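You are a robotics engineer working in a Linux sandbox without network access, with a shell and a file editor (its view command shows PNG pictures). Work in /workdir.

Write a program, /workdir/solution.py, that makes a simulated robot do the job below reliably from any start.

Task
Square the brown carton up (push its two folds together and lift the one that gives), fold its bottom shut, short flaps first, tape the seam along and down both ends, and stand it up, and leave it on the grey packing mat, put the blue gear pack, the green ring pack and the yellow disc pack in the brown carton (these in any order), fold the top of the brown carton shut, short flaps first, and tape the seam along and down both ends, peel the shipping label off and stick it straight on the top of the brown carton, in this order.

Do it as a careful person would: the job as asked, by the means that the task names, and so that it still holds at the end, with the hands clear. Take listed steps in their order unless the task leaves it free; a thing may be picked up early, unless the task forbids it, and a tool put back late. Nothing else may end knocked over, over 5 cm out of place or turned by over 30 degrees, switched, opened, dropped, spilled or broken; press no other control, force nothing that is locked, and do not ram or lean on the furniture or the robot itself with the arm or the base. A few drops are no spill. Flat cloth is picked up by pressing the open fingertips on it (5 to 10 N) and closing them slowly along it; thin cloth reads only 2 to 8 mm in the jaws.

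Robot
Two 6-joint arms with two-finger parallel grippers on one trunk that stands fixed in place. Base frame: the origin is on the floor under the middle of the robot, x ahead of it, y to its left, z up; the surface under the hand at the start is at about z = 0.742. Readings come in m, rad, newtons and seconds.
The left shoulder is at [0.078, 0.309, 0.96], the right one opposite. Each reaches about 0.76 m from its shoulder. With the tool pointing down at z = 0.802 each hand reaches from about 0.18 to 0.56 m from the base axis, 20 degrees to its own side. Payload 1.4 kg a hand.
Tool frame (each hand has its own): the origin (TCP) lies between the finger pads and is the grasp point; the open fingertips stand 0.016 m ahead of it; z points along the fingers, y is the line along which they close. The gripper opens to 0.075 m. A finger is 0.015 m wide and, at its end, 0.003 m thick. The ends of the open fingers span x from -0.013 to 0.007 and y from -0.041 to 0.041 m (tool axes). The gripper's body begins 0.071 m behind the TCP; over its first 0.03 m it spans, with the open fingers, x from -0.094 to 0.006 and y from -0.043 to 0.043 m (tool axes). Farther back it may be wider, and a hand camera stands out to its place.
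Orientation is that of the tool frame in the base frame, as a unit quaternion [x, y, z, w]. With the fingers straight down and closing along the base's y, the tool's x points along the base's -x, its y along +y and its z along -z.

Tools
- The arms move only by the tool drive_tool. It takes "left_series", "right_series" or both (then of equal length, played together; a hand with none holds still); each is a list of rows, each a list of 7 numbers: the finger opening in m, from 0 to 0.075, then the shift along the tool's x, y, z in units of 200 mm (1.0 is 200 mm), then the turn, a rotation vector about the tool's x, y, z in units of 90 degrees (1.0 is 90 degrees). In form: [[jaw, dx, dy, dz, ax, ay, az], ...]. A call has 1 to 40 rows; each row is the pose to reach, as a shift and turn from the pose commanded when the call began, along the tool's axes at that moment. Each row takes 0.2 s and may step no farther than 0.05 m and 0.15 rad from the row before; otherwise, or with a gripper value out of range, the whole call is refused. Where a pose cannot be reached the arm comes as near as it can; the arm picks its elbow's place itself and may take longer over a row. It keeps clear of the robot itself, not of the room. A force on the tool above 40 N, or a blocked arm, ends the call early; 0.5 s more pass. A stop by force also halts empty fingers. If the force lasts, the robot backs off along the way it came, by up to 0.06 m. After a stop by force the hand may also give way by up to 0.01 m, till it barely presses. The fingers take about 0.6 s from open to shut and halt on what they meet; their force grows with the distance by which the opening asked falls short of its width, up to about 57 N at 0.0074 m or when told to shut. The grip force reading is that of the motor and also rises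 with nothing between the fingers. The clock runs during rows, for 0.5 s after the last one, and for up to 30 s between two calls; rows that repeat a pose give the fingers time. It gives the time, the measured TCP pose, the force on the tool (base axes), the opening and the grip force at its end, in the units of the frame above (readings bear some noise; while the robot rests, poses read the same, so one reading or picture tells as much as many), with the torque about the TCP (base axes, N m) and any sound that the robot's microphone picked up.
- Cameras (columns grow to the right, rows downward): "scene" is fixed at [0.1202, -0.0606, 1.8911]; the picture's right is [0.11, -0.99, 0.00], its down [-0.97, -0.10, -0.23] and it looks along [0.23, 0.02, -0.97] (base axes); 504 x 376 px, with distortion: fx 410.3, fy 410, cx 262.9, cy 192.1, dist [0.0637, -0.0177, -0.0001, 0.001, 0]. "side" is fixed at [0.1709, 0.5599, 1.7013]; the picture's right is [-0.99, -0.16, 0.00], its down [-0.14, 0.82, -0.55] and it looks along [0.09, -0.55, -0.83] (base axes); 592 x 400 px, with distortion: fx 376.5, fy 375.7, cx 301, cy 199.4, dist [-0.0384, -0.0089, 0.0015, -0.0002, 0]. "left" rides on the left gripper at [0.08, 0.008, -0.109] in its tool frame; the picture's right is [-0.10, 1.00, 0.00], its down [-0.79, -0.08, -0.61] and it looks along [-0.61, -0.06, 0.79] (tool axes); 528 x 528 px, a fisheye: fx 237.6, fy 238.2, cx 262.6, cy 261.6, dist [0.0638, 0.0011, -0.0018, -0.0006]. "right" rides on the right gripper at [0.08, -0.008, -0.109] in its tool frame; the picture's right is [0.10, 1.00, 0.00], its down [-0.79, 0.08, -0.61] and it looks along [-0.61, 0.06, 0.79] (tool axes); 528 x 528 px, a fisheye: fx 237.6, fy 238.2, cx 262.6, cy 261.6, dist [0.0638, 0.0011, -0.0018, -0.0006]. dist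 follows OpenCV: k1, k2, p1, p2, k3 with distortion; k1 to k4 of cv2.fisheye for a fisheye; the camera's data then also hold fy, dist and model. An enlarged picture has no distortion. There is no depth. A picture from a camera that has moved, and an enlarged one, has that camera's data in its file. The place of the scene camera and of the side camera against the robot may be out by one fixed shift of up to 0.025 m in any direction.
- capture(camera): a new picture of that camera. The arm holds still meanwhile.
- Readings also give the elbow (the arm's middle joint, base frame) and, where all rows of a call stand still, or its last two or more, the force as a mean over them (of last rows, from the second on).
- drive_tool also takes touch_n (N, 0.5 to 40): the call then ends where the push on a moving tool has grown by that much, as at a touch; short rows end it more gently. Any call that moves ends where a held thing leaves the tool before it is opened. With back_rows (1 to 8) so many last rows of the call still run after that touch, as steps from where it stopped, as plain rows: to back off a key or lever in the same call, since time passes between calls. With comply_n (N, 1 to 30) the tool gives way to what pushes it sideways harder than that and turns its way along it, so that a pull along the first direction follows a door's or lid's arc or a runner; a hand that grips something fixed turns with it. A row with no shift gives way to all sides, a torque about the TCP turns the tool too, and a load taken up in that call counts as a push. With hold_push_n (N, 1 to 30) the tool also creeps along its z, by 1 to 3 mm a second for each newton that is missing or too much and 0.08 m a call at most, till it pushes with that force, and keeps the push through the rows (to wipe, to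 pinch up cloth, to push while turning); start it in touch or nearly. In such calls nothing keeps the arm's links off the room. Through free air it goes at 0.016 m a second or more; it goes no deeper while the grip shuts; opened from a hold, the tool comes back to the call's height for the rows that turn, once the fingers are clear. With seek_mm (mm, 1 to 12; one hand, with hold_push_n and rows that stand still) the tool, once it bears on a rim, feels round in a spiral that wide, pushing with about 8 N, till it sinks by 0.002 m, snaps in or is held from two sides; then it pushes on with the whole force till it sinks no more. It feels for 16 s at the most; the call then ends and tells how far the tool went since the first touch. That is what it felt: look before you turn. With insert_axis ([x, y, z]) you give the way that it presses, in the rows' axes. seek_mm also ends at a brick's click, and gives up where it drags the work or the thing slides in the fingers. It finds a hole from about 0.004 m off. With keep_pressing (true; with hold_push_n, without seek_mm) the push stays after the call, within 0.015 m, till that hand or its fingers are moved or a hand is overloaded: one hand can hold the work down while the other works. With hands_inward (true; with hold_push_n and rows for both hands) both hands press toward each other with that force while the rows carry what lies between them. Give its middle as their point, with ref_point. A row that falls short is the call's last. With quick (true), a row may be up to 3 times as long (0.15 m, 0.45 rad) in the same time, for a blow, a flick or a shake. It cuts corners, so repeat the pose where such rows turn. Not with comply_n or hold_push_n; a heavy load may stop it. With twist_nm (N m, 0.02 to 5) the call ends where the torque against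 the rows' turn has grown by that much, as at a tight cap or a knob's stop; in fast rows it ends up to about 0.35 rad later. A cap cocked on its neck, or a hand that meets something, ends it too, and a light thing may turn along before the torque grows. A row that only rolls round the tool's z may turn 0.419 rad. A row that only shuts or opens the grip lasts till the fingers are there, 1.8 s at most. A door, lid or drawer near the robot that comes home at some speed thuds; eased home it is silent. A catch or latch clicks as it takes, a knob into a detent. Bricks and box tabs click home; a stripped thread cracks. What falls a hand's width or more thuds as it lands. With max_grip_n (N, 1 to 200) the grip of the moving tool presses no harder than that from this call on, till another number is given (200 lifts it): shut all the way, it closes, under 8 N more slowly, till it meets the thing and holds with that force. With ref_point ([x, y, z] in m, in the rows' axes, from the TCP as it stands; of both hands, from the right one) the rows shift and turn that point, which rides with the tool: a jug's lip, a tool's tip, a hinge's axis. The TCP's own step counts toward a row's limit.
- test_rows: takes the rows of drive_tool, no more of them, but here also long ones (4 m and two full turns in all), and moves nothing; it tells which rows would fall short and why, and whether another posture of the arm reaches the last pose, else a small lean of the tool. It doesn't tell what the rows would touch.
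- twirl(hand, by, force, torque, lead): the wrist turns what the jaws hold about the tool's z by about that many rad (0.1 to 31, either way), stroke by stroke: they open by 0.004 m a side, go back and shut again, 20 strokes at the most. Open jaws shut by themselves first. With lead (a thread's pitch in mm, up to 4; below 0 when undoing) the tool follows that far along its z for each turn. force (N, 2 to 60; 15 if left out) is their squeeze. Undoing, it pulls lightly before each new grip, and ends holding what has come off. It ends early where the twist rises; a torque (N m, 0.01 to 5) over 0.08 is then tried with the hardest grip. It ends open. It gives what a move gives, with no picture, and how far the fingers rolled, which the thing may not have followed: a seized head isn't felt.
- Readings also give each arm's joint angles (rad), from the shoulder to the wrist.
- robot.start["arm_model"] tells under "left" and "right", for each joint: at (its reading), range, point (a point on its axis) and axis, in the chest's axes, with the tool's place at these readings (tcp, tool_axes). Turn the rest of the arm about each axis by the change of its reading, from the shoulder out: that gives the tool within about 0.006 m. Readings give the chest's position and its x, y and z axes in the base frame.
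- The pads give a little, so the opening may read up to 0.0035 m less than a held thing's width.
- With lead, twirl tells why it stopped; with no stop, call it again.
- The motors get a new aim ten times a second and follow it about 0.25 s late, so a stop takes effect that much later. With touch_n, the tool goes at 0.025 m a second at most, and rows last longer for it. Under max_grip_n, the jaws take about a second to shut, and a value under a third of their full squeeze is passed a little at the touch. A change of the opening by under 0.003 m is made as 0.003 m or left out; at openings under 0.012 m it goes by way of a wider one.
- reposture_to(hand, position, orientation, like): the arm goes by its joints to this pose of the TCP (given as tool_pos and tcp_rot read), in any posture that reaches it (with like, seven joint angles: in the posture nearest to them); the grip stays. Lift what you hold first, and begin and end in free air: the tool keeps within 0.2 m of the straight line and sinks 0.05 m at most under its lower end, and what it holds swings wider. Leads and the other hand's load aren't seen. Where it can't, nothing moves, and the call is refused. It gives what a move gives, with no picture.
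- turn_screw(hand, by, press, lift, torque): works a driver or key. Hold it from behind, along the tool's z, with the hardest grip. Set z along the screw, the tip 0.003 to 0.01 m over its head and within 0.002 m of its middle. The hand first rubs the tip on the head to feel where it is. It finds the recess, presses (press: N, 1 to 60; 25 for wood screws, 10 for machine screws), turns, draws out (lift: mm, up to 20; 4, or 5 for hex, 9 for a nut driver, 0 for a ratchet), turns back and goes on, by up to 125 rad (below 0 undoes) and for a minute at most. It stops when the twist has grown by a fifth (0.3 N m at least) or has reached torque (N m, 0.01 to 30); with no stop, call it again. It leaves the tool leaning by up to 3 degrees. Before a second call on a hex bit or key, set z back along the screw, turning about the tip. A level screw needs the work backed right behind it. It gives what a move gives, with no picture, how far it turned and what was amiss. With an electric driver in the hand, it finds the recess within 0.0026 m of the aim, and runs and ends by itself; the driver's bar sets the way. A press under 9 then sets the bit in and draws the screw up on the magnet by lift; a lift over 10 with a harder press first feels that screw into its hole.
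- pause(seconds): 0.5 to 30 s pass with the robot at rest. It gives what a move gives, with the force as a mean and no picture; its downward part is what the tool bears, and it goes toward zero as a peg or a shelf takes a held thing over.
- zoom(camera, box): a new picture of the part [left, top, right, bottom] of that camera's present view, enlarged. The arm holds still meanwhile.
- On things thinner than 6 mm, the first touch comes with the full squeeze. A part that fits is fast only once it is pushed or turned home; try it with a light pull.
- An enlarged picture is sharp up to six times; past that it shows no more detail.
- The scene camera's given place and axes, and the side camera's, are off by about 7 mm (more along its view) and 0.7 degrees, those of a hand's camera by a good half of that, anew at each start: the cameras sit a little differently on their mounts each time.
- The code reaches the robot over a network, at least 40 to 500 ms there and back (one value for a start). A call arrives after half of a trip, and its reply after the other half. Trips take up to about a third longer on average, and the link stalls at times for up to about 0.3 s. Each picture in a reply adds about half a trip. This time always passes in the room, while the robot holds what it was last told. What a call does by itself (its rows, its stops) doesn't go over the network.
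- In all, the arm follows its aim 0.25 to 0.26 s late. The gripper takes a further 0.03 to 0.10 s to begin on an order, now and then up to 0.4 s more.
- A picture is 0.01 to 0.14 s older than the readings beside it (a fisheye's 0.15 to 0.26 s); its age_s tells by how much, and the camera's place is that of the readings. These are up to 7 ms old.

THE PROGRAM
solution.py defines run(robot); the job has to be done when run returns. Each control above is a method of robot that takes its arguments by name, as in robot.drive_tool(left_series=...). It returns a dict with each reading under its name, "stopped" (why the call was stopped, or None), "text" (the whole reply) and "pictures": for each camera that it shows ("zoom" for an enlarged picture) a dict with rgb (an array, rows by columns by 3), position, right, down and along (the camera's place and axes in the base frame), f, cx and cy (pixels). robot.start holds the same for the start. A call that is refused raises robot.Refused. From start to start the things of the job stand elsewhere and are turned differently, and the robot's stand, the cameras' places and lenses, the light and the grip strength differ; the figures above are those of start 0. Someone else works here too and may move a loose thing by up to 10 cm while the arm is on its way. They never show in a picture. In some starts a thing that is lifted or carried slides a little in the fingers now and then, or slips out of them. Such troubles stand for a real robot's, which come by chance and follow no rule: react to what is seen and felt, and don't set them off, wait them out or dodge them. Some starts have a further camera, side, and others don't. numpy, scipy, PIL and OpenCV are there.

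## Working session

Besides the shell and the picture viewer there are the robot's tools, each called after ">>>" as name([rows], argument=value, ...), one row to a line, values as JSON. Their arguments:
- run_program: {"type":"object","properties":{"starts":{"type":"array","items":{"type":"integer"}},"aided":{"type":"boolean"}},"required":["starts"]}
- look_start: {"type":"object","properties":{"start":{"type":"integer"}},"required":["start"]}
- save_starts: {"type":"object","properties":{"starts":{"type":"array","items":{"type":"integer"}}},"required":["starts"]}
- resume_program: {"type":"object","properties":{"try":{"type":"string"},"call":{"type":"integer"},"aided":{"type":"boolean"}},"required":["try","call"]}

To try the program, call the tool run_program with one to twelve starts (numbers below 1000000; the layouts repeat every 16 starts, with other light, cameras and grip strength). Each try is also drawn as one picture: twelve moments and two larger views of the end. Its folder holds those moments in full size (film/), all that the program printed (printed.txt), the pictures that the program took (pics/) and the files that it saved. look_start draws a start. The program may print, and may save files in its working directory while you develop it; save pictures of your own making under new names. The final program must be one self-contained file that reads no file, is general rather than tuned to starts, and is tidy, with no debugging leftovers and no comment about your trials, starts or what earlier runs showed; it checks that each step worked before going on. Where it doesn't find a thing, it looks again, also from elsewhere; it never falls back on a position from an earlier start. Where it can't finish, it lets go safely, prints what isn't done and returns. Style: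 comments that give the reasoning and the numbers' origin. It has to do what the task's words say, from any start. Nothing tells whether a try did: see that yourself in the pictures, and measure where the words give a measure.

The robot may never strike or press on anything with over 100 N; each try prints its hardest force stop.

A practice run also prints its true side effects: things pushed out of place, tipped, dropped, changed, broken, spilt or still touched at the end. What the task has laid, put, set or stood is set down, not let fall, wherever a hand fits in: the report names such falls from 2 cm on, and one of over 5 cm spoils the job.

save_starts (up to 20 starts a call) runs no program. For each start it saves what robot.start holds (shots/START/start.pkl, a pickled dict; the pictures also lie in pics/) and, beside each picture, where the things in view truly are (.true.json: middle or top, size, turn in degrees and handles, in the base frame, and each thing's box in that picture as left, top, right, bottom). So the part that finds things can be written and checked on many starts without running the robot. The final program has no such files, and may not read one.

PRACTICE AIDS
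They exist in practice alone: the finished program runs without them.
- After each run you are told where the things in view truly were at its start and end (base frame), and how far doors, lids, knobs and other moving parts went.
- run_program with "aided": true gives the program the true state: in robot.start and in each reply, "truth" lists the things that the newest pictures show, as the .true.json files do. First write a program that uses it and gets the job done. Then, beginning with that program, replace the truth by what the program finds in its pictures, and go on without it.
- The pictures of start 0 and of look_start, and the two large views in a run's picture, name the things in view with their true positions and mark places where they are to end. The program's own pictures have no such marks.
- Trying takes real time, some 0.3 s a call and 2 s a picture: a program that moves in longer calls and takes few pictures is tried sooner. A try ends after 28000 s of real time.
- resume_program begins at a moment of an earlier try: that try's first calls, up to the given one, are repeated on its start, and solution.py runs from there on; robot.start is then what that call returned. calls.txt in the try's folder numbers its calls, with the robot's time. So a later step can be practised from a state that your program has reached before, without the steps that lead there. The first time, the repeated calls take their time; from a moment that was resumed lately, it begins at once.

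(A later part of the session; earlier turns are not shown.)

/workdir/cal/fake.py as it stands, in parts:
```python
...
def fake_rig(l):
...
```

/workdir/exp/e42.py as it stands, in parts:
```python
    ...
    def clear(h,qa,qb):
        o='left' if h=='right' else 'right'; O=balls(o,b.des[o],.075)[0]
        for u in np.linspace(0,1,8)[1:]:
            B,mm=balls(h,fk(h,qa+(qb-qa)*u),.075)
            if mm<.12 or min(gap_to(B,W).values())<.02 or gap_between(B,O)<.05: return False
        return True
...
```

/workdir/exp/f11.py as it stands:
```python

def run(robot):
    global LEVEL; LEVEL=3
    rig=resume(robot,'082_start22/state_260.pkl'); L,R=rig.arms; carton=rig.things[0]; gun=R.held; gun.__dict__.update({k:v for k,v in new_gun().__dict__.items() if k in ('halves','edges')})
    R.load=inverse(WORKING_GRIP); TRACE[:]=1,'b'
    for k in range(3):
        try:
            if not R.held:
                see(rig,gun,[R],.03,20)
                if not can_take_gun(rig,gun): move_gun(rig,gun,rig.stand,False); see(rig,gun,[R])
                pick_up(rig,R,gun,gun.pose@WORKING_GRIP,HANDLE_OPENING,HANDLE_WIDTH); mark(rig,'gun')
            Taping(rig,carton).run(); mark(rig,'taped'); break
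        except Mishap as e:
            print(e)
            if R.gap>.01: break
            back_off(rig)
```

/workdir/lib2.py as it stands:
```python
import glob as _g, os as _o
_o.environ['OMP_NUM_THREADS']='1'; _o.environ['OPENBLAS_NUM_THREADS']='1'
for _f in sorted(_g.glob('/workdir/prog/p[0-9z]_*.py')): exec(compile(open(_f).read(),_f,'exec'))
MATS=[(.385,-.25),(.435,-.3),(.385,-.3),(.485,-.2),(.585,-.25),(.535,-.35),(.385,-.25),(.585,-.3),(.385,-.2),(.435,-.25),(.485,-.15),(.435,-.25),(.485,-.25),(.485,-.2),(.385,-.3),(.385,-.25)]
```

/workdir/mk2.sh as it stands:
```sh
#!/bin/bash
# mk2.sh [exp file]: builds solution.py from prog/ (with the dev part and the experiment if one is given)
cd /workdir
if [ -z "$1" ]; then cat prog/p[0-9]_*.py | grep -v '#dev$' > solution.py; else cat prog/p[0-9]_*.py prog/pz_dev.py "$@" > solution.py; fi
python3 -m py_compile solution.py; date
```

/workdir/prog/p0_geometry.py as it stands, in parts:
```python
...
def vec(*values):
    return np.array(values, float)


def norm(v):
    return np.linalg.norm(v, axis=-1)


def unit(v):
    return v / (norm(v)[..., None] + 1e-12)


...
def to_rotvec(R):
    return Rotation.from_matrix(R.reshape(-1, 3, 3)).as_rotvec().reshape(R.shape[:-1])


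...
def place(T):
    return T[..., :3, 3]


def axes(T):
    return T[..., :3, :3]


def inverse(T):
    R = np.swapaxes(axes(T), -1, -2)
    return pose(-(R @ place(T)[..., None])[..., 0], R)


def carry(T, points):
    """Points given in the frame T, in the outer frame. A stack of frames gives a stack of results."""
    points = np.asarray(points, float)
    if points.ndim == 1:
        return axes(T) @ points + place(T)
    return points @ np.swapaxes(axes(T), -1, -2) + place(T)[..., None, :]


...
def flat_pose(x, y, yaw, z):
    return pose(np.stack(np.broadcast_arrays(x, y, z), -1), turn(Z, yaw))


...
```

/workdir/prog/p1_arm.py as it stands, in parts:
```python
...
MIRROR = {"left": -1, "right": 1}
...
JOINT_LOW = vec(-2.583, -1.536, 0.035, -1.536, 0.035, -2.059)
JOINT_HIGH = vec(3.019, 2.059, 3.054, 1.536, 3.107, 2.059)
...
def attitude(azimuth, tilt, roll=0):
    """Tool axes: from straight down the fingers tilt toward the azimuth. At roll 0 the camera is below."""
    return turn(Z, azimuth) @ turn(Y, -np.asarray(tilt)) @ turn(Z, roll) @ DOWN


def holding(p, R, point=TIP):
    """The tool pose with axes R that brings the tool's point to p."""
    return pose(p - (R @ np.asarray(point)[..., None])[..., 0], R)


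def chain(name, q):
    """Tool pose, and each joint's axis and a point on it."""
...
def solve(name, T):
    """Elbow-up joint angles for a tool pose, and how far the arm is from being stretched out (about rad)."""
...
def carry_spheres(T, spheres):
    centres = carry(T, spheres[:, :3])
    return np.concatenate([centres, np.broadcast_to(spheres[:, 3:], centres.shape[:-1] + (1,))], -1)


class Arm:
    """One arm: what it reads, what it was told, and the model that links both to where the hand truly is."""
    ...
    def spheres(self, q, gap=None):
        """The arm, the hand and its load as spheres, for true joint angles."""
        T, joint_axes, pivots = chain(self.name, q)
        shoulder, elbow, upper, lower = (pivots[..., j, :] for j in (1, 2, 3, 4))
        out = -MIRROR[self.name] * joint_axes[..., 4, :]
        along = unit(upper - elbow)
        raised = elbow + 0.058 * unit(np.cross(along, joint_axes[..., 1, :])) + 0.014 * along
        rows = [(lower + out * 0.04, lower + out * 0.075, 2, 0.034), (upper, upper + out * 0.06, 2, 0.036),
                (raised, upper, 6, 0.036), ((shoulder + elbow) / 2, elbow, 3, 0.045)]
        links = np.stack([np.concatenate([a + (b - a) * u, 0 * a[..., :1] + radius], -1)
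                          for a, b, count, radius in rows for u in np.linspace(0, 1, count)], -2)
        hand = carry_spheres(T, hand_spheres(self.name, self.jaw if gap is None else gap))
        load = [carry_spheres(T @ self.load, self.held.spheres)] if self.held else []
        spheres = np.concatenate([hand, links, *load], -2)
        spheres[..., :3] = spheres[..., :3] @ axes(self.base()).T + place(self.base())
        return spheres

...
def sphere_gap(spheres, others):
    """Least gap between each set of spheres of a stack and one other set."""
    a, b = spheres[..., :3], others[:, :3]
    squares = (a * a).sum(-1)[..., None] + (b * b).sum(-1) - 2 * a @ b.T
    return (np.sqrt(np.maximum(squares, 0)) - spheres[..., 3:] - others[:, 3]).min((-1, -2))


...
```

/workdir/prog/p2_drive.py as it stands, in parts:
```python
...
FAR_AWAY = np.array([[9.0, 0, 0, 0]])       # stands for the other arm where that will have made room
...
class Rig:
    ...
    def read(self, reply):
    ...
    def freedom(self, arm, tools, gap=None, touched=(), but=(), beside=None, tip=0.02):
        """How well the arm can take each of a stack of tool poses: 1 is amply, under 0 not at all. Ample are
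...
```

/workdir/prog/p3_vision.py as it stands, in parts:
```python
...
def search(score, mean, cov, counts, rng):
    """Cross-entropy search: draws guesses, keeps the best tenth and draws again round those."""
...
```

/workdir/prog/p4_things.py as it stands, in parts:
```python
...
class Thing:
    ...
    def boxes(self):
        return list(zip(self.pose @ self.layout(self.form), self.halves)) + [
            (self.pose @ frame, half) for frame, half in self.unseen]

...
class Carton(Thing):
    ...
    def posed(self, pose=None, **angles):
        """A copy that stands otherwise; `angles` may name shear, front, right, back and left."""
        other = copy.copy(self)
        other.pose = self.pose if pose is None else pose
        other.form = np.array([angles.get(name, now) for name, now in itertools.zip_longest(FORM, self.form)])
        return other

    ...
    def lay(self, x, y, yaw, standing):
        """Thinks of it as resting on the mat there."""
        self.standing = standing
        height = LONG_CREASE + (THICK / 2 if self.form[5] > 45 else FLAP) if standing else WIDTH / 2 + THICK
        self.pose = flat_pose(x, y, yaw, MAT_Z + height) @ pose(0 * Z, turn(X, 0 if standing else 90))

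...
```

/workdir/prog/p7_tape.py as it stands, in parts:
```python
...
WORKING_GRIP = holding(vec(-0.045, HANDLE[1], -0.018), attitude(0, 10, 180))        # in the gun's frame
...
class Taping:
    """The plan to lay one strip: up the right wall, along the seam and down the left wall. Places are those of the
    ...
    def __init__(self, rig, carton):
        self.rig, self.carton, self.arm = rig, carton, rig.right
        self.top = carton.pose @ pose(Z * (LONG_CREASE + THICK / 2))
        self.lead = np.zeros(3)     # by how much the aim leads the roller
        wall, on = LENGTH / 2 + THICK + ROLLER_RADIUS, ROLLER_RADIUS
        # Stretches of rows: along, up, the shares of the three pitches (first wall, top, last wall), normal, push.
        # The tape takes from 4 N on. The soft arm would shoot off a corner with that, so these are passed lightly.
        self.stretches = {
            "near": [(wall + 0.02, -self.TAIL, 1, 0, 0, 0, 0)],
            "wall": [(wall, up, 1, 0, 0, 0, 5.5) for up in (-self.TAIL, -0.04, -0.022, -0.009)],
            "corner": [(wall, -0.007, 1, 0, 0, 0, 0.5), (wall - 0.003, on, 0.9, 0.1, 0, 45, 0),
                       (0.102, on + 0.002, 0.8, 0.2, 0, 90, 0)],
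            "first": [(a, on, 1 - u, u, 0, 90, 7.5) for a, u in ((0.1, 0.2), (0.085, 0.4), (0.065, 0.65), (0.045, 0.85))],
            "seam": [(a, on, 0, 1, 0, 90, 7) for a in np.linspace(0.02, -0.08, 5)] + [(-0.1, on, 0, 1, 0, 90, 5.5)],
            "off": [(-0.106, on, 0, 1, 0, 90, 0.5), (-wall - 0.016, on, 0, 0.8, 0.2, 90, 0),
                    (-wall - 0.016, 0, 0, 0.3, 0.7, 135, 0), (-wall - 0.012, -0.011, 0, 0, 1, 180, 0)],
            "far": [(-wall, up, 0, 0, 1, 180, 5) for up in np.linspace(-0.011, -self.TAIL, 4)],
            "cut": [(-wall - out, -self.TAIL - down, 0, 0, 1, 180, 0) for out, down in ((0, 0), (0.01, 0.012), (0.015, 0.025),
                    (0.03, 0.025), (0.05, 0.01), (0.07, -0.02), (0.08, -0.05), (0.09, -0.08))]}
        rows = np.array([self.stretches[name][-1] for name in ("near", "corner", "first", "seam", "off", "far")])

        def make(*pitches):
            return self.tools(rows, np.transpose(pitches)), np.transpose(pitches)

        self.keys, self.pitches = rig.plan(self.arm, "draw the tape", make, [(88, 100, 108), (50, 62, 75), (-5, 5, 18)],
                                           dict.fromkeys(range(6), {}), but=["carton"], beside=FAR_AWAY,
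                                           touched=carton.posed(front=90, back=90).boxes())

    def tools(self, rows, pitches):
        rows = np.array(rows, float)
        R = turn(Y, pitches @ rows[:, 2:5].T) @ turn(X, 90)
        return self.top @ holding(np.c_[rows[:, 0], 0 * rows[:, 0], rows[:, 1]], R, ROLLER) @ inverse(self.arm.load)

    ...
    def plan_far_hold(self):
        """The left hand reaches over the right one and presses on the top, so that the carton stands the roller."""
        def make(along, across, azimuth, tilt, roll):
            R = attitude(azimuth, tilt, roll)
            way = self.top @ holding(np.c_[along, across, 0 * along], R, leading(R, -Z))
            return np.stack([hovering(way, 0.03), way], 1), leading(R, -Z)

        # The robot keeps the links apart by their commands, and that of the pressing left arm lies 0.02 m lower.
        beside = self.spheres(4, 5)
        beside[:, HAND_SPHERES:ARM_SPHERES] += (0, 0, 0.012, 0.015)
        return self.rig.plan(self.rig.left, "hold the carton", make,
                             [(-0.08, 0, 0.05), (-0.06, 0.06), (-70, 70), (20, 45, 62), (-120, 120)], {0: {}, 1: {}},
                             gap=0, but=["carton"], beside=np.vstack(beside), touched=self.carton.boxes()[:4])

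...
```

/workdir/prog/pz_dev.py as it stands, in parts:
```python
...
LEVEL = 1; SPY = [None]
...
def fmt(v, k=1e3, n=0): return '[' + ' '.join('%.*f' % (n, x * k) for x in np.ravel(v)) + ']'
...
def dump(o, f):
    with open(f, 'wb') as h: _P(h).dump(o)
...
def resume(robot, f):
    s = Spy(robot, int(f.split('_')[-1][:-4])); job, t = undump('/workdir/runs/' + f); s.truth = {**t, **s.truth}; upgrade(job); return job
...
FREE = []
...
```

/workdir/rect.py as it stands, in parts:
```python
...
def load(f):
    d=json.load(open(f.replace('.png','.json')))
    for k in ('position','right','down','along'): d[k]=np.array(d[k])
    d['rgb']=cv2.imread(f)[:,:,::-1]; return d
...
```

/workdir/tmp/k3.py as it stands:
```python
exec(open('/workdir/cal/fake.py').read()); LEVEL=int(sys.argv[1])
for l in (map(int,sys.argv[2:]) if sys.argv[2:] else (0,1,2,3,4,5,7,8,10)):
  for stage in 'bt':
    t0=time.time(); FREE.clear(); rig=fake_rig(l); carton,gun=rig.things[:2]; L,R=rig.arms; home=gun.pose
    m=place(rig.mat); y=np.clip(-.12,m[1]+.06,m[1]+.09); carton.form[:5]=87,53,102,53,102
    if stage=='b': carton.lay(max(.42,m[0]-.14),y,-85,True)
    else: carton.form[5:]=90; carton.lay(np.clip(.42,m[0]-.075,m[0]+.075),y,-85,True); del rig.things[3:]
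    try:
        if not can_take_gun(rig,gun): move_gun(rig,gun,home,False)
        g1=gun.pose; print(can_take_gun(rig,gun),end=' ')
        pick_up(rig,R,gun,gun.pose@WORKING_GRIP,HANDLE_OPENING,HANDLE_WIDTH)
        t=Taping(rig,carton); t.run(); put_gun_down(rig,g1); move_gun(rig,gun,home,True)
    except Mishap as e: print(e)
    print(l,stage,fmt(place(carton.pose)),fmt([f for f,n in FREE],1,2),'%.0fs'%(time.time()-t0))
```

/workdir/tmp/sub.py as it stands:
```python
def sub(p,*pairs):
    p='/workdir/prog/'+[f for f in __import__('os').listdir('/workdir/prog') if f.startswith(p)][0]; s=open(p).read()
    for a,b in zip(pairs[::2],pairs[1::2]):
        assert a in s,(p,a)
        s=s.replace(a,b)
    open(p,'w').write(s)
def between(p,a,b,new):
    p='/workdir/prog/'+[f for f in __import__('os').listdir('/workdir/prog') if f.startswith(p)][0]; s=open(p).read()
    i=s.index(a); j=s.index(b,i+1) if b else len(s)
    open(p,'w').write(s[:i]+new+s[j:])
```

```bash
cd /workdir; cat > tmp/p1.py <<'EOF'
exec(open('/workdir/lib2.py').read())
import pickle,re
out=pickle.load(open('runs/088_start22/probe.pkl','rb')); L,R=Arm('left'),Arm('right'); L.error=R.error=np.zeros(18)
def seg(a,b,c,d):
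    u=np.linspace(0,1,21)[:,None]; D=norm((a+(b-a)*u)[:,None]-(c+(d-c)*u)[None]); i,j=np.unravel_index(D.argmin(),D.shape); return D.min(),i/20,j/20
def skel(n,q):
    T,ax,pv=chain(n,q); return [pv[1],pv[2],pv[3],pv[4],pv[4]+T[:3,2]*.1,place(T)]
for ls,qR,t in out:
    m=re.search(r'row (\d+): the arm would meet the other arm; short by ([\d.]+) m and ([\d.]+)',t)
    if not m or 'right hand' in t: continue
    k=int(m[1])-1; a=float(m[3])
    if k<7: continue
    q=ls[k]-vec(0,min(a,.05),0,0,0,0); sl,sr=L.spheres(q,0),R.spheres(qR,.022)
    D=norm(sl[:,None,:3]-sr[None,:,:3])-sl[:,None,3]-sr[None,:,3]; i,j=np.unravel_index(D.argmin(),D.shape)
    A,B=skel('left',q),skel('right',qR); s={(u,v):seg(A[u],A[u+1],B[v],B[v+1]) for u in range(5) for v in range(5)}; o=sorted(s,key=lambda k:s[k][0])[:2]
    print(k,a,'gap %.0f L#%d R#%d'%(D.min()*1e3,i,j),*('%s %.0f %.2f %.2f'%(b,s[b][0]*1e3,*s[b][1:]) for b in o))
EOF
python3 tmp/p1.py
```

```text
22 0.035 gap -13 L#88 R#79 (1, 1) 104 0.20 0.95 (1, 2) 105 0.20 0.00
23 0.017 gap 41 L#88 R#81 (1, 1) 137 0.35 0.35 (1, 0) 163 0.35 1.00
21 0.035 gap 56 L#82 R#81 (1, 1) 138 0.50 0.45 (1, 0) 179 0.40 1.00
27 0.035 gap -9 L#86 R#77 (0, 2) 124 0.25 1.00 (0, 3) 124 0.25 0.00
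19 0.052 gap 21 L#86 R#77 (0, 1) 144 0.70 0.75 (0, 2) 148 0.50 0.55
19 0.035 gap -3 L#87 R#77 (0, 3) 136 0.70 0.05 (0, 2) 136 0.70 1.00
16 0.035 gap 38 L#70 R#81 (3, 1) 134 0.20 0.20 (2, 1) 136 1.00 0.20
12 0.017 gap 45 L#78 R#81 (1, 1) 155 1.00 0.35 (2, 1) 155 0.00 0.35
16 0.052 gap -2 L#86 R#77 (0, 2) 122 0.40 1.00 (0, 3) 122 0.40 0.00
21 0.035 gap 1 L#88 R#79 (1, 1) 85 0.40 0.65 (1, 2) 116 0.25 0.00
12 0.017 gap -6 L#86 R#77 (0, 2) 120 0.35 1.00 (0, 3) 120 0.35 0.00
16 0.017 gap 29 L#88 R#79 (1, 1) 111 0.30 0.50 (0, 1) 131 1.00 0.65
24 0.052 gap 13 L#88 R#83 (1, 1) 94 0.30 0.55 (0, 1) 112 0.90 0.70
24 0.035 gap -15 L#87 R#79 (0, 1) 100 0.75 0.80 (0, 2) 113 0.70 0.00
23 0.052 gap 7 L#78 R#40 (1, 4) 61 0.95 1.00 (2, 4) 63 0.00 1.00
25 0.052 gap -9 L#86 R#77 (0, 2) 128 0.40 1.00 (0, 3) 128 0.40 0.00
23 0.0 gap -6 L#87 R#79 (1, 1) 120 0.20 0.85 (0, 1) 120 0.80 0.90
25 0.052 gap 29 L#88 R#81 (1, 1) 136 0.30 0.25 (0, 1) 145 0.75 0.50
19 0.0 gap -17 L#88 R#79 (0, 1) 95 0.85 0.85 (0, 2) 100 0.80 0.00
14 0.017 gap 42 L#78 R#80 (2, 1) 157 0.40 0.15 (1, 1) 159 1.00 0.20
25 0.017 gap -2 L#87 R#77 (1, 4) 82 0.90 1.00 (2, 4) 85 0.05 1.00
24 0.052 gap -4 L#87 R#77 (0, 2) 128 0.50 1.00 (0, 3) 128 0.50 0.00
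24 0.017 gap -3 L#87 R#77 (1, 1) 117 0.50 0.85 (1, 3) 121 0.50 0.55
23 0.0 gap 40 L#75 R#75 (1, 1) 128 0.45 0.50 (0, 1) 166 0.90 0.55
26 0.035 gap 24 L#87 R#79 (1, 1) 96 0.40 0.60 (0, 1) 134 0.80 0.75
22 0.017 gap -7 L#86 R#77 (0, 2) 125 0.40 0.90 (0, 3) 126 0.40 0.00
26 0.035 gap 2 L#87 R#79 (0, 1) 116 0.75 0.75 (1, 1) 129 0.10 0.60
27 0.017 gap 25 L#88 R#81 (1, 1) 135 0.25 0.25 (0, 1) 142 0.75 0.50
23 0.035 gap 22 L#83 R#83 (1, 1) 85 0.55 0.70 (1, 2) 109 0.60 0.00
```

```bash
cd /workdir; cat > exp/f12.py <<'EOF'

def run(robot):
    global LEVEL; LEVEL=0
    rig=resume(robot,'087_start22/state_297.pkl'); L,R=rig.arms; carton=rig.things[0]; rng=np.random.default_rng(2)
    def rows(arm,qs):
        st=inverse(arm.command)@chain(arm.name,np.array(qs))[0]
        return np.c_[np.full(len(st),arm.jaw),place(st)/.2,to_rotvec(axes(st))/(math.pi/2)].tolist()
    t=Taping(rig,carton); out=[]; top0=t.top; L.jaw=0
    qL0=solve('left',L.command)[0]; qR0=solve('right',R.command)[0]
    while len(out)<330:
        t.top=flat_pose(rng.uniform(.4,.52),rng.uniform(-.26,-.1),rng.uniform(-95,-65),rng.choice([.92,.846]))
        qR,sl=solve('right',t.tools([t.stretches['far'][-1]],vec(100,62,rng.uniform(-5,30)))[0])
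        Rr=attitude(rng.uniform(-70,30),rng.uniform(25,60),rng.uniform(-100,100))
        qL,s2=solve('left',t.top@holding(vec(rng.uniform(-.07,.05),rng.uniform(-.06,.06),-.03),Rr))
        ok=lambda q,s: s>.05 and (q>JOINT_LOW+.05).all() and (q<JOINT_HIGH-.05).all()
        if not(ok(qR,sl) and ok(qL,s2)): continue
        up=qL-vec(0,.35,0,0,0,0); down=qL+vec(0,.25,0,0,0,0); up2=qL-vec(0,.6,0,0,0,0)
        ls=list(np.linspace(qL0,up2,5)[1:])+[up2]*4+list(np.linspace(up,down,31)); rs=[qR0]*4+list(np.linspace(qR0,qR,5)[1:])+[qR]*31
        r=robot.test_rows(left_series=rows(L,ls),right_series=rows(R,rs))
        out.append((np.array(ls),qR,r['text']))
    pickle.dump(out,open('probe.pkl','wb')); print(len(out))
EOF
./mk2.sh exp/f12.py
```

```text
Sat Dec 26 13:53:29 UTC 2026
```

>>> resume_program(try="087_start22", call=297, aided=true)

```text
start 22: the program ran to its end; ended at 504 s after 330 calls; force stops 0; side effects: pk gun is still touched; picture: runs/089_start22/film.png
truly, at the start (base frame, m): grey packing mat top [0.385, -0.25, 0.742], turned -90.0 degrees; blue gear pack middle [0.365, 0.194, 0.754], turned -23.0 degrees; brown carton inside top [0.38, -0.178, 0.82], turned -172.0 degrees; green ring pack middle [0.233, 0.035, 0.755], turned -68.0 degrees; yellow disc pack middle [0.452, 0.069, 0.754], turned 3.0 degrees; shipping label middle [0.55, 0.064, 0.815], turned -101.0 degrees; brown carton left wall middle [0.42, -0.217, 0.75], turned to 2.0 degrees (shut 90.0, open 0.0); brown carton left bottom flap middle [0.409, -0.133, 0.75], turned to 0.0 degrees (shut 90.0, open 0.0); brown carton left top flap middle [0.432, -0.302, 0.75], turned to 0.0 degrees (shut 90.0, open 0.0); brown carton front bottom flap middle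 [0.374, -0.134, 0.744], turned to 0.0 degrees (shut 90.0, open 0.0); brown carton front top flap middle [0.397, -0.31, 0.744], turned to 0.0 degrees (shut 90.0, open 0.0); brown carton back wall middle [0.237, -0.242, 0.753], turned to 178.0 degrees (shut 90.0, open 0.0); brown carton back bottom flap middle [0.225, -0.154, 0.753], turned to 0.0 degrees (shut 90.0, open 0.0); brown carton back top flap middle [0.249, -0.33, 0.753], turned to 0.0 degrees (shut 90.0, open 0.0); brown carton right bottom flap middle [0.191, -0.163, 0.746], turned to -0.0 degrees (shut 90.0, open 0.0); leaflet middle [0.707, -0.406, 0.873], turned -94.0 degrees
truly, at the end (base frame, m): brown carton middle [0.343, -0.174, 0.868], turned -83.0 degrees; grey packing mat top [0.385, -0.25, 0.742], turned -90.0 degrees; blue gear pack middle [0.365, 0.194, 0.754], turned -23.0 degrees; brown carton inside top [0.419, -0.164, 0.913], turned -83.0 degrees; green ring pack middle [0.233, 0.035, 0.755], turned -68.0 degrees; yellow disc pack middle [0.452, 0.069, 0.754], turned 3.0 degrees; shipping label middle [0.55, 0.064, 0.815], turned -101.0 degrees; red tape gun middle [0.422, -0.205, 1.082], turned -85.0 degrees; brown carton back bottom flap middle [0.458, -0.166, 0.919], turned to 90.6 degrees (shut 90.0, open 0.0); brown carton front bottom flap middle [0.38, -0.169, 0.919], turned to 90.5 degrees (shut 90.0, open 0.0); brown carton right bottom flap middle [0.43, -0.242, 0.907], turned to 102.5 degrees (shut 90.0, open 0.0); brown carton left bottom flap middle [0.408, -0.094, 0.907], turned to 102.3 degrees (shut 90.0, open 0.0); brown carton back wall middle [0.496, -0.161, 0.868], turned to 92.6 degrees (shut 90.0, open 0.0); brown carton right wall middle [0.433, -0.279, 0.868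], turned to 87.4 degrees (shut 90.0, open 0.0); brown carton left wall middle [0.405, -0.057, 0.868], turned to 87.4 degrees (shut 90.0, open 0.0); brown carton back top flap middle [0.494, -0.162, 0.78], turned to 3.3 degrees (shut 90.0, open 0.0)
truly, parts that move: brown carton left wall turns from 90 (shut) to 0 (open) degrees: 2 at the start, 2 to 87.4 on the way, 87.4 at the end; brown carton left bottom flap turns from 90 (shut) to 0 (open) degrees: 0 at the start, 0 to 102.4 on the way, 102.3 at the end; brown carton left top flap turns from 90 (shut) to 0 (open) degrees: 0 at the start, 0 to 0 on the way, 0 at the end; brown carton front bottom flap turns from 90 (shut) to 0 (open) degrees: 0 at the start, 0 to 90.6 on the way, 90.5 at the end; brown carton front top flap turns from 90 (shut) to 0 (open) degrees: 0 at the start, 0 to 0 on the way, 0 at the end; brown carton back wall turns from 90 (shut) to 0 (open) degrees: 178 at the start, 92.6 to 178 on the way, 92.6 at the end; brown carton back bottom flap turns from 90 (shut) to 0 (open) degrees: 0 at the start, 0 to 90.6 on the way, 90.6 at the end; brown carton back top flap turns from 90 (shut) to 0 (open) degrees: 0 at the start, 0 to 3.4 on the way, 3.3 at the end
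330
```

```bash
cd /workdir; cat > tmp/p2.py <<'EOF'
exec(open('/workdir/lib2.py').read())
import pickle,re
from scipy.optimize import least_squares
out=pickle.load(open('runs/089_start22/probe.pkl','rb')); L,R=Arm('left'),Arm('right'); L.error=R.error=np.zeros(18)
B=[];F=[]
for ls,qR,t in out:
    if 'right hand' in t: continue
    m=re.search(r'row (\d+): the arm would meet the other arm; short by ([\d.]+) m and ([\d.]+)',t)
    if not m:
        if 'short' not in t: F.append((ls[-1],qR))
        continue
    k=int(m[1])-1; a=float(m[3])
    if k<9: continue
    B.append((ls[k]-vec(0,.01,0,0,0,0),qR))
print(len(B),len(F))
def pts(n,q):
    T,ax,pv=chain(n,q); sh,el,up,lo=pv[1:5]; out=-MIRROR[n]*ax[4]; al=unit(up-el); ra=el+.058*unit(np.cross(al,ax[1]))+.014*al
    P=[*np.linspace(sh,el,6),*np.linspace(ra,up,7),*np.linspace(el,up,7)[1:-1],up+out*.06,lo+out*.04,lo+out*.075,lo,*carry(T,[(-.044,0,-.115),(-.044,0,-.07),(-.02,0,-.03),(0,0,0),(.08,0,-.109),(.03,0,-.115)])]
    return np.array(P)
names=['u%d'%i for i in range(6)]+['f%d'%i for i in range(7)]+['s%d'%i for i in range(1,6)]+['w0','w1','w2','lo','m','rail','fin','tcp','cam','stalk']
D=np.array([norm(pts('left',a)[:,None]-pts('right',b)[None]) for a,b in B]); DF=np.array([norm(pts('left',a)[:,None]-pts('right',b)[None]) for a,b in F])
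r0=np.array([.045]*6+[.036]*7+[.01]*5+[.036,.034,.034,.033,.033,.04,.02,.01,.018,.009])
def g(D,r,s):
    d=(D-r[:,None]-r[None]).reshape(len(D),-1); m=d.min(1); return m-s*np.log(np.exp(-(d-m[:,None])/s).sum(1))
best=None
for tr in range(12):
    r=r0+np.random.default_rng(tr).uniform(0,.03,len(r0))*(tr>0)
    for s in (.008,.004,.001): o=least_squares(lambda r:np.r_[g(D,r,s),np.minimum(g(DF,r,s),0),.03*(r-r0)],r,loss='soft_l1',f_scale=.005); r=o.x
    if best is None or o.cost<best[0]: best=o.cost,r
r=best[1]; e=g(D,r,1e-4); print(' '.join('%s=%.0f'%(n,x*1e3) for n,x in zip(names,r))); print(np.percentile(e,[0,5,25,50,75,95,100])*1e3)
from collections import Counter
print(Counter((names[i//len(r)],names[i%len(r)]) for i in (D-r[:,None]-r[None]).reshape(len(D),-1).argmin(1)))
e0=[(sphere_gap(L.spheres(a,0)[None],R.spheres(b,.022))[0]) for a,b in B]; print(np.percentile(e0,[0,5,25,50,75,95,100])*1e3)
EOF
python3 tmp/p2.py
```

```text
34 5
u0=45 u1=88 u2=45 u3=59 u4=58 u5=65 f0=65 f1=36 f2=51 f3=34 f4=41 f5=36 f6=67 s1=10 s2=10 s3=10 s4=10 s5=10 w0=11 w1=20 w2=14 lo=25 m=23 rail=28 fin=20 tcp=4 cam=18 stalk=9
[-9.2056 -5.2668 -1.4953  0.2482  1.0957  8.0222 11.9902]
Counter({('u5', 'w2'): 10, ('u4', 'w2'): 10, ('u3', 'w2'): 5, ('u1', 'w2'): 1, ('f2', 'f0'): 1, ('u5', 'f4'): 1, ('u1', 'w1'): 1, ('f2', 'f2'): 1, ('u5', 'f2'): 1, ('u1', 'f6'): 1, ('u5', 'f6'): 1, ('u4', 'w0'): 1})
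[-14.9312 -11.7636  -8.3832  -2.1459   1.4173  19.6906  34.0522]
```

```bash
cd /workdir; python3 - <<'EOF'
import pickle,re
from collections import Counter
out=pickle.load(open('runs/089_start22/probe.pkl','rb'))
c=Counter(tuple((h,w,min(int(r)//4*4,12)) for h,r,w in re.findall(r'(\w+) hand would fall short.*?\(row (\d+): ([a-z \']+)',t)) for a,b,t in out)
for k,v in c.most_common(14): print(v,k)
for a,b,t in out[:6]: print(t[:400])
EOF
```

```text
138 (('left', 'the arm would meet the other arm', 8), ('right', 'the arm would meet the other arm', 4))
45 (('left', 'the arm would meet the other arm', 12), ('right', 'the arm would meet the other arm', 4))
42 (('left', 'the arm would meet the other arm', 4), ('right', 'the arm would meet the other arm', 4))
34 (('left', 'the arm would meet the other arm', 12),)
27 (('left', "the arm can't take that pose from this posture", 4), ('right', 'the arm would meet the other arm', 4))
15 (('right', 'the arm would meet the other arm', 4),)
10 (('left', 'joint ', 4), ('right', 'the arm would meet the other arm', 4))
9 (('left', 'the arm would meet the other arm', 12), ('right', "the arm would meet the robot's body", 8))
5 ()
2 (('right', "the arm would meet the robot's body", 8),)
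2 (('left', "the arm can't take that pose from this posture", 4),)
1 (('left', 'the arm is stretched', 4), ('right', 'the arm would meet the other arm', 4))
left hand would fall short: row 4, 9, 33, 34, 35, 36, 37, 38, 39 (row 4: the arm can't take that pose from this posture; short by 0.199 m and 4.887 rad; another posture of the arm reaches the last pose)
right hand would fall short: row 5, 6, 7, 8, 9 (row 5: the arm would meet the other arm; short by 0.059 m and 0.192 rad; another posture of the arm reaches the last pose)
left hand would fall short: row 4, 5, 20, 21, 22, 23, 24, 25, 26, 27, 28, 29, 30, 31, 32, 33, 34, 35, 36, 37, 38, 39 (row 4: the arm would meet the other arm; short by 0.033 m and 0.105 rad; another posture of the arm reaches the last pose)
right hand would fall short: row 5 (row 5: the arm would meet the other arm; short by 0.073 m and 0.192 rad; another posture of the arm reaches the last pose)
left hand would fall short: row 4, 5, 26, 27, 28, 29, 30, 31, 32, 33, 34, 35, 36, 37, 38, 39 (row 4: the arm would meet the other arm; short by 0.036 m and 0.07 rad; another posture of the arm reaches the last pose)
right hand would fall short: row 5 (row 5: the arm would meet the other arm; short by 0.079 m and 0.209 rad; another posture of the arm reaches the last pose)
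left hand would fall short: row 22, 23, 24, 25, 26, 27, 28, 29, 30, 31, 32, 33, 34, 35, 36, 37, 38, 39 (row 22: the arm would meet the other arm; short by 0.003 m and 0.0 rad; another posture of the arm reaches the last pose)
left hand would fall short: row 4, 5, 12, 13, 14, 15, 16, 17, 18, 19, 20, 21, 22, 23, 24, 25, 26, 27, 28, 29, 30, 31, 32, 33, 34, 35, 36, 37, 38, 39 (row 4: the arm would meet the other arm; short by 0.051 m and 0.087 rad; another posture of the arm reaches the last pose)
right hand would fall short: row 5, 8, 9, 10, 11, 12 (row 5: the arm would meet the other arm; short by 0.08 m and 0.244 rad; n
left hand would fall short: row 9, 33, 34, 35, 36, 37, 38, 39 (row 9: the arm would meet the other arm; short by 0.139 m and 0.244 rad; another posture of the arm reaches the last pose)
right hand would fall short: row 6, 7, 8, 9 (row 6: the arm would meet the other arm; short by 0.083 m and 0.244 rad; another posture of the arm reaches the last pose)
```

```bash
cd /workdir; python3 - <<'EOF'
s=open('tmp/p2.py').read()
a=s.index('for ls,qR,t in out:'); b=s.index('print(len(B)')
s=s[:a]+'''for ls,qR,t in out:
    rows={h:[int(x) for x in r.split(', ')] for h,r in re.findall(r'(\\w+) hand would fall short: row ([\\d, ]+\\d|\\d)',t)}
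    l,r=rows.get('left',[]),rows.get('right',[])
    k=40
    while k-1 in l: k-=1
    if k==40:
        if not r or max(r)<30: F.append((ls[-1],qR))
        continue
    if k<12 or r and max(r)>k-3 or k-2 in l: continue
    B.append((ls[k-1]-vec(0,.01,0,0,0,0),qR))
'''+s[b:]
open('tmp/p2.py','w').write(s)
EOF
python3 tmp/p2.py
```

```text
229 43
u0=45 u1=38 u2=48 u3=45 u4=55 u5=59 f0=35 f1=65 f2=36 f3=39 f4=24 f5=29 f6=22 s1=10 s2=15 s3=6 s4=10 s5=44 w0=1 w1=50 w2=10 lo=34 m=60 rail=43 fin=20 tcp=29 cam=24 stalk=4
[-18.7895 -10.3585  -2.8954   0.0016   3.6632  13.1832  22.2726]
Counter({('f1', 'f1'): 62, ('u4', 'w1'): 36, ('u5', 'f1'): 29, ('u5', 'w1'): 19, ('u3', 'w1'): 17, ('u2', 'w1'): 17, ('f3', 'f1'): 10, ('s5', 'f1'): 5, ('s5', 'f3'): 5, ('s5', 'm'): 5, ('u5', 'f3'): 3, ('u5', 'w0'): 3, ('f1', 'f3'): 3, ('u5', 's5'): 2, ('s2', 'w1'): 2, ('u4', 'f3'): 2, ('s5', 'rail'): 1, ('u4', 'm'): 1, ('f1', 'f0'): 1, ('s5', 'cam'): 1, ('u3', 'm'): 1, ('lo', 'cam'): 1, ('s5', 'u5'): 1, ('s5', 'w1'): 1, ('s5', 'tcp'): 1})
[-25.7749 -12.4286  -2.4148   8.2853  30.4132  47.2076  59.8117]
```

```bash
cd /workdir; cat > tmp/e.py <<'EOF'
exec(open('/workdir/tmp/sub.py').read())
between('p1','        rows = [(lower + out * 0.04','        hand = carry_spheres(T, hand','''        # Round the elbow, the radii are those by which the robot keeps its arms apart (probed with test_rows).
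        rows = [(lower + out * 0.04, lower + out * 0.075, (0.034, 0.034)), (upper, upper + out * 0.06, (0.036, 0.036)),
                (raised, upper, (0.04, 0.064, 0.042, 0.038, 0.038, 0.038)),
                ((shoulder + elbow) / 2, elbow, (0.046, 0.051, 0.059))]
        links = np.stack([np.concatenate([a + (b - a) * k / (len(radii) - 1), 0 * a[..., :1] + radius], -1)
                          for a, b, radii in rows for k, radius in enumerate(radii)], -2)
''')
sub('p7',"+= (0, 0, 0.012, 0.015)","+= (0, 0, 0.02, 0.005)")
EOF
python3 tmp/e.py; python3 - <<'EOF'
s=open('tmp/p2.py').read(); a=s.index('def pts'); b=s.index('e0=')
exec(s[:a]+s[b:])
EOF
python3 tmp/k3.py 3 0 1 2 3 4 5 7 8 10 | grep  'hold the carton\| [bt] \['
```

```text
229 43
[-39.7749 -20.6476 -12.5572  -5.8248   2.4675  12.422   22.1298]
   plan l hold the carton 0.62 [-45 5 46 46 57] 1:arm28#83
0 b [420 -160 867] [1.00 1.00 0.62 1.00] 3s
   plan l hold the carton 0.50 [-60 -56 10 41 44] 1:arm25#81
0 t [420 -160 794] [1.00 1.00 0.50 1.00] 4s
   plan l hold the carton 0.54 [-67 -60 13 43 59] 1:arm26#83
1 b [420 -210 867] [1.00 1.00 0.54 1.00] 3s
   plan l hold the carton 0.02 [-66 49 40 48 24] 1:arm11#87
the left hand has no room to hold the carton
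1 t [420 -210 794] [1.00 1.00 0.02] 1s
   plan l hold the carton 0.54 [-67 -60 13 43 59] 1:arm26#83
2 b [420 -210 867] [1.00 1.00 0.54 1.00] 3s
   plan l hold the carton 0.02 [-66 49 40 48 24] 1:arm11#87
the left hand has no room to hold the carton
2 t [420 -210 794] [1.00 1.00 0.02] 1s
   plan l hold the carton 0.89 [-32 -54 11 52 28] 1:arm37#86
3 b [420 -120 867] [1.00 0.91 1.00 0.89] 2s
   plan l hold the carton 0.54 [-11 -60 15 44 83] 1:arm26#86
3 t [420 -120 794] [1.00 0.96 1.00 0.54 1.00] 3s
   plan l hold the carton 0.87 [-53 5 31 48 18] 1:arm36#23
4 b [445 -160 867] [1.00 1.00 1.00 0.87 1.00] 3s
   plan l hold the carton 0.86 [-29 -30 19 51 40] 1:arm36#64
4 t [510 -160 794] [1.00 1.00 1.00 0.86 1.00] 3s
   plan l hold the carton 0.16 [-58 -38 -19 50 -56] 1:arm15#56
5 b [420 -260 867] [0.98 1.00 1.00 0.16 1.00] 3s
   plan l hold the carton -0.00 [-22 -4 32 38 120] 0:j6+ 1:j6+
the left hand has no room to hold the carton
5 t [460 -260 794] [0.98 1.00 0.99 -0.00] 1s
   plan l hold the carton 0.53 [-62 -20 31 43 51] 1:arm26#81
7 b [445 -210 867] [1.00 1.00 1.00 0.53 1.00] 3s
   plan l hold the carton 0.39 [-80 -59 17 46 42] 1:arm22#83
7 t [510 -210 794] [1.00 1.00 1.00 0.39 0.99] 3s
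   plan l hold the carton 0.89 [-32 -54 11 52 28] 1:arm37#86
8 b [420 -120 867] [1.00 0.91 1.00 0.89] 1s
   plan l hold the carton 0.54 [-11 -60 15 44 83] 1:arm26#86
8 t [420 -120 794] [1.00 0.96 1.00 0.54 1.00] 3s
   plan l hold the carton 0.57 [-42 -60 24 42 8] 1:arm27#87
10 b [420 -90 867] [1.00 0.24 1.00 0.57] 2s
   plan l hold the carton 0.65 [-43 -32 31 45 28] 1:arm29#86
10 t [420 -90 794] [1.00 0.54 1.00 0.65] 2s
```

```bash
cd /workdir; cat > tmp/k4.py <<'EOF'
exec(open('/workdir/cal/fake.py').read()); LEVEL=0
for l,stage in ((1,'t'),(5,'t'),(5,'b'),(0,'t')):
  for dx,yaw in ((0,-85),(0,-70),(0,-98),(.04,-85),(.04,-70)):
    rig=fake_rig(l); carton,gun=rig.things[:2]; L,R=rig.arms; home=gun.pose
    m=place(rig.mat); y=np.clip(-.12,m[1]+.06,m[1]+.09); carton.form[:5]=87,53,102,53,102
    if stage=='b': carton.lay(max(.42,m[0]-.14)+dx,y,yaw,True)
    else: carton.form[5:]=90; carton.lay(np.clip(.42,m[0]-.075,m[0]+.075)+dx,y,yaw,True); del rig.things[3:]
    rig.things.remove(gun); R.held=gun; R.load=inverse(WORKING_GRIP); R.jaw=0; o=[]
    try: FREE.clear(); t=Taping(rig,carton); f0=FREE[0][0]
    except Mishap as e: print(l,stage,dx,yaw,e); continue
    for p in (-8,5,18,30,45):
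        t.pitches[2]=p; t.keys=t.tools([t.stretches[n][-1] for n in ("near", "corner", "first", "seam", "off", "far")],t.pitches)
        fr=rig.freedom(R,t.keys[4:],but=['carton'],beside=FAR_AWAY,touched=carton.posed(front=90,back=90).boxes()).min()
        FREE.clear()
        try: t.plan_far_hold()
        except Mishap: pass
        o.append('%.2f/%.2f'%(fr,FREE[-1][0]))
    print(l,stage,fmt(place(carton.pose)),yaw,'%.2f'%f0,*o)
EOF
python3 tmp/k4.py
```

```text
1 t [420 -210 794] -85 1.00 -0.32/0.93 0.21/0.50 1.00/0.10 1.00/-0.01 1.00/-0.01
1 t [420 -210 794] -70 0.23 -3.51/1.00 -2.67/0.98 0.23/0.61 1.00/0.57 1.00/-0.00
1 t [420 -210 794] -98 0.69 -0.32/1.00 0.67/0.34 0.80/-0.01 1.00/-0.00 1.00/-0.00
1 t [460 -210 794] -85 1.00 -0.32/0.89 1.00/0.43 1.00/0.11 1.00/-0.00 1.00/-0.01
1 t [460 -210 794] -70 0.41 -2.25/1.00 -2.04/0.73 0.41/0.23 1.00/-0.01 1.00/-0.00
5 t [460 -260 794] -85 1.00 -0.32/0.41 1.00/-0.01 1.00/-0.01 1.00/-0.00 1.00/-0.00
5 t [460 -260 794] -70 0.38 -1.12/0.71 -0.35/0.85 0.38/0.44 1.00/-0.02 1.00/-0.01
5 t [460 -260 794] -98 1.00 -0.32/0.56 1.00/-0.01 1.00/-0.00 1.00/-0.01 1.00/-0.01
5 t [500 -260 794] -85 1.00 -0.32/0.30 1.00/-0.00 1.00/-0.01 1.00/-0.01 1.00/-0.02
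5 t [500 -260 794] -70 0.83 -0.79/0.61 -0.03/0.49 0.83/-0.01 1.00/-0.00 1.00/-0.02
5 b [420 -260 867] -85 1.00 0.07/0.49 1.00/0.28 1.00/-0.01 1.00/-0.00 1.00/-0.00
5 b [420 -260 867] -70 1.00 -0.78/1.00 0.58/0.66 1.00/0.40 1.00/-0.00 1.00/-0.00
5 b [420 -260 867] -98 0.90 0.88/0.34 0.89/-0.01 1.00/-0.01 1.00/-0.00 1.00/-0.00
5 b [460 -260 867] -85 1.00 1.00/0.47 1.00/0.21 1.00/-0.00 1.00/-0.00 1.00/-0.01
5 b [460 -260 867] -70 1.00 -0.51/0.66 0.70/0.54 1.00/-0.00 1.00/-0.01 1.00/-0.01
0 t [420 -160 794] -85 1.00 -0.55/1.00 0.32/0.92 1.00/0.44 1.00/-0.02 1.00/-0.00
0 t [420 -160 794] -70 0.23 -3.56/1.00 -2.66/0.69 0.23/0.27 1.00/-0.01 1.00/0.38
0 t [420 -160 794] -98 0.59 -1.53/1.00 -0.29/1.00 0.59/0.50 0.81/-0.01 1.00/-0.01
0 t [460 -160 794] -85 1.00 -0.32/1.00 0.64/0.87 1.00/0.46 1.00/-0.00 1.00/-0.00
0 t [460 -160 794] -70 0.45 -2.15/1.00 -1.92/0.71 0.45/0.46 1.00/-0.00 1.00/-0.00
```

```bash
cd /workdir; cat > tmp/e.py <<'EOF'
exec(open('/workdir/tmp/sub.py').read())
sub('p7',"(-5, 5, 18)]","(-8, -3, 18)]","+= (0, 0, 0.02, 0.005)","+= (0, 0, 0.02, 0)")
EOF
python3 tmp/e.py; sed -i "s/Taping(rig,carton).run(); mark(rig,'taped'); break/Taping(rig,carton).run(); mark(rig,'taped'); put_gun_down(rig,rig.stand); see(rig,gun,[R]); see_carton(rig,carton); mark(rig,'down'); zoom(rig,R,carry(carton.pose,vec(.11,0,.05)),.15); zoom(rig,L,carry(carton.pose,vec(-.11,0,.05)),.15); break/" exp/f11.py; sed -i 's/TRACE\[:\]=1/TRACE[:]=99/' exp/f11.py; python3 tmp/k3.py 1 0 1 3 4 5 7 10 | grep ' [b] \['; ./mk2.sh exp/f11.py
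```

```text
0 b [420 -160 867] [0.98 1.00 0.93 1.00] 3s
1 b [420 -210 867] [1.00 1.00 0.65 1.00] 3s
3 b [420 -120 867] [1.00 0.87 1.00 1.00] 1s
4 b [445 -160 867] [1.00 1.00 1.00 1.00 1.00] 3s
5 b [420 -260 867] [0.98 1.00 1.00 0.45 1.00] 3s
7 b [445 -210 867] [1.00 1.00 1.00 0.63 0.94] 3s
10 b [420 -90 867] [1.00 0.24 1.00 0.73] 2s
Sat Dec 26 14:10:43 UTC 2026
```

>>> resume_program(try="082_start22", call=260, aided=true)

```text
start 22: the program ran to its end; ended at 573 s after 75 calls; force stops 0; side effects: none; picture: runs/090_start22/film.png
truly, at the start (base frame, m): grey packing mat top [0.385, -0.25, 0.742], turned -90.0 degrees; blue gear pack middle [0.365, 0.194, 0.754], turned -23.0 degrees; brown carton inside top [0.38, -0.178, 0.82], turned -172.0 degrees; green ring pack middle [0.233, 0.035, 0.755], turned -68.0 degrees; yellow disc pack middle [0.452, 0.069, 0.754], turned 3.0 degrees; shipping label middle [0.55, 0.064, 0.815], turned -101.0 degrees; brown carton left wall middle [0.42, -0.217, 0.75], turned to 2.0 degrees (shut 90.0, open 0.0); brown carton left bottom flap middle [0.409, -0.133, 0.75], turned to 0.0 degrees (shut 90.0, open 0.0); brown carton left top flap middle [0.432, -0.302, 0.75], turned to 0.0 degrees (shut 90.0, open 0.0); brown carton front bottom flap middle [0.374, -0.134, 0.744], turned to 0.0 degrees (shut 90.0, open 0.0); brown carton front top flap middle [0.397, -0.31, 0.744], turned to 0.0 degrees (shut 90.0, open 0.0); brown carton back wall middle [0.237, -0.242, 0.753], turned to 178.0 degrees (shut 90.0, open 0.0); brown carton back bottom flap middle [0.225, -0.154, 0.753], turned to 0.0 degrees (shut 90.0, open 0.0); brown carton back top flap middle [0.249, -0.33, 0.753], turned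 to 0.0 degrees (shut 90.0, open 0.0); brown carton right bottom flap middle [0.191, -0.163, 0.746], turned to -0.0 degrees (shut 90.0, open 0.0); leaflet middle [0.707, -0.406, 0.873], turned -94.0 degrees
truly, at the end (base frame, m): brown carton middle [0.341, -0.176, 0.868], turned -83.0 degrees; blue gear pack middle [0.365, 0.194, 0.754], turned -23.0 degrees; brown carton inside top [0.418, -0.166, 0.913], turned -83.0 degrees; green ring pack middle [0.233, 0.035, 0.755], turned -68.0 degrees; yellow disc pack middle [0.452, 0.069, 0.754], turned 3.0 degrees; shipping label middle [0.55, 0.064, 0.815], turned -101.0 degrees; brown carton left bottom flap middle [0.407, -0.096, 0.907], turned to 102.3 degrees (shut 90.0, open 0.0); brown carton right bottom flap middle [0.429, -0.243, 0.907], turned to 102.5 degrees (shut 90.0, open 0.0); brown carton front bottom flap middle [0.379, -0.171, 0.919], turned to 90.6 degrees (shut 90.0, open 0.0); brown carton left wall middle [0.404, -0.059, 0.868], turned to 87.4 degrees (shut 90.0, open 0.0); brown carton right wall middle [0.432, -0.281, 0.868], turned to 87.4 degrees (shut 90.0, open 0.0); brown carton back bottom flap middle [0.457, -0.168, 0.919], turned to 90.5 degrees (shut 90.0, open 0.0); brown carton left top flap middle [0.404, -0.059, 0.784], turned to 1.0 degrees (shut 90.0, open 0.0); brown carton right top flap middle [0.432, -0.281, 0.784], turned to 0.1 degrees (shut 90.0, open 0.0); brown carton front top flap middle [0.342, -0.176, 0.78], turned to 0.9 degrees (shut 90.0, open 0.0); brown carton back wall middle [0.495, -0.163, 0.868], turned to 92.6 degrees (shut 90.0, open 0.0)
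truly, parts that move: brown carton left wall turns from 90 (shut) to 0 (open) degrees: 2 at the start, 2 to 87.4 on the way, 87.4 at the end; brown carton left bottom flap turns from 90 (shut) to 0 (open) degrees: 0 at the start, 0 to 102.4 on the way, 102.3 at the end; brown carton left top flap turns from 90 (shut) to 0 (open) degrees: 0 at the start, 0 to 1.1 on the way, 1 at the end; brown carton front bottom flap turns from 90 (shut) to 0 (open) degrees: 0 at the start, 0 to 90.6 on the way, 90.6 at the end; brown carton front top flap turns from 90 (shut) to 0 (open) degrees: 0 at the start, 0 to 2.4 on the way, 0.9 at the end; brown carton back wall turns from 90 (shut) to 0 (open) degrees: 178 at the start, 92.6 to 178 on the way, 92.6 at the end; brown carton back bottom flap turns from 90 (shut) to 0 (open) degrees: 0 at the start, 0 to 90.7 on the way, 90.5 at the end; brown carton back top flap turns from 90 (shut) to 0 (open) degrees: 0 at the start, 0 to 3.5 on the way, 1.9 at the end
02 btf=2 ftf=2 ltf=1 rtf=0 bw=93 lw=87 rw=87
  saw 267 gun 0.53 [46 -18 5] yaw -0.0 [] moved [-2 0 -1] [-0.0 0.8 -0.0]
    268 near [146 -58] [-3 -3 -5] [2 2 3]  
    269 near [146 -58] [-0 2 3] [2 1 2]  
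    270 wall [125 -58] [3 -1 -1] [0 2 2]  
    271 wall [125 -40] [2 -1 -2] [-0 2 3] rip 
    272 wall [126 -22] [2 -1 -1] [-0 3 4] rip 
    273 wall [125 -9] [2 -1 -1] [-0 3 4] rip 
    274 corner [125 -7] [-1 0 2] [0 3 3]  
    275 corner [122 12] [-1 2 2] [1 2 2]  
    276 corner [102 14] [-1 -2 -3] [1 3 4]  
    277 corner [102 14] [-0 -1 2] [1 3 3]  
    278 first [100 12] [5 5 -0] [-2 0 0] rip 
    279 first [85 12] [4 1 0] [-4 -0 0] rip 
    280 first [65 12] [0 -1 -0] [-4 0 0] rip 
    281 first [45 12] [2 -1 -1] [-6 1 0] rip 
== first at call 283, t 468, real 115
    284 seam [20 12] [-2 -1 -1] [-5 2 0] rip 
    285 seam [-5 12] [2 -1 -1] [-6 2 0] rip 
    286 seam [-30 12] [1 0 -1] [-6 2 0] rip 
    287 seam [-55 12] [2 -1 -1] [-7 3 0] rip 
    288 seam [-80 12] [-1 0 -1] [-7 3 0] rip 
    289 seam [-100 12] [-6 1 -2] [-3 2 0] rip 
    290 seam [-100 12] [-6 1 -2] [0 1 0] rip 
    291 seam [-100 12] [-5 2 -2] [4 0 -0] rip 
    292 off [-106 12] [1 0 -2] [3 -0 -0]  
    293 off [-142 12] [-1 1 -2] [4 -1 1]  
    294 off [-142 0] [-1 1 -3] [5 -2 3]  
    295 off [-138 -11] [3 -2 -2] [3 -1 4]  
   watch 296 r[-1 2 -5][-1 -5 -2] bbf=91 fbf=91 lbf=102 rbf=102 btf=2 ftf=1 ltf=1 rtf=0 bw=93 lw=87 rw=87
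    300 far [-126 -11] [0 -0 -4] [0 -0 6] rip 
    301 far [-126 -27] [0 2 3] [0 -1 5] rip 
    302 far [-126 -42] [1 1 5] [0 -2 2] rip 
    303 far [-126 -58] [1 -4 -1] [0 1 3] rip 
   watch 305 l[-2 -3 0][-2 1 11] r[-2 -2 -3][-2 -0 -2] bbf=90 fbf=91 lbf=102 rbf=102 btf=2 ftf=1 ltf=1 rtf=0 bw=93 lw=87 rw=87
    306 cut [-126 -58] [0 -1 3] [-0 1 1]  
    307 cut [-136 -70] [-0 1 -2] [0 1 2]  
    308 cut [-140 -83] [0 0 1] [-0 1 2]  
    309 cut [-156 -83] [1 1 -1] [-1 0 2]  
    310 cut [-176 -68] [-2 -1 -1] [0 1 3]  
    311 cut [-196 -38] [-1 -0 0] [1 1 3]  
   >> 312 ['heard: snap']
    312 cut [-206 -8] [1 -1 -5] [0 1 5]  
== taped at call 314, t 527, real 240
  saw 318 gun 0.49 [46 -20 4] yaw -0.3 [] moved [-0 -3 -1] [0.0 0.3 -0.2]
  saw 327 gun 0.80 [371 -599 772] yaw 10.3 [] moved [0 0 2] [-0.0 -0.1 -0.3]
  saw 331 carton 0.65 [417 -169 870] yaw -82.9 [88 90 102 90 102 1 -0 -2 1] moved [2 -0 -0] [0.1 -0.4 0.3]
      err [0.2 -0.6 2.2] 0.3 bbf=90 fbf=91 lbf=102 rbf=102 btf=2 ftf=1 ltf=1 rtf=0 bw=93 lw=87 rw=87
== down at call 331, t 572, real 320
```

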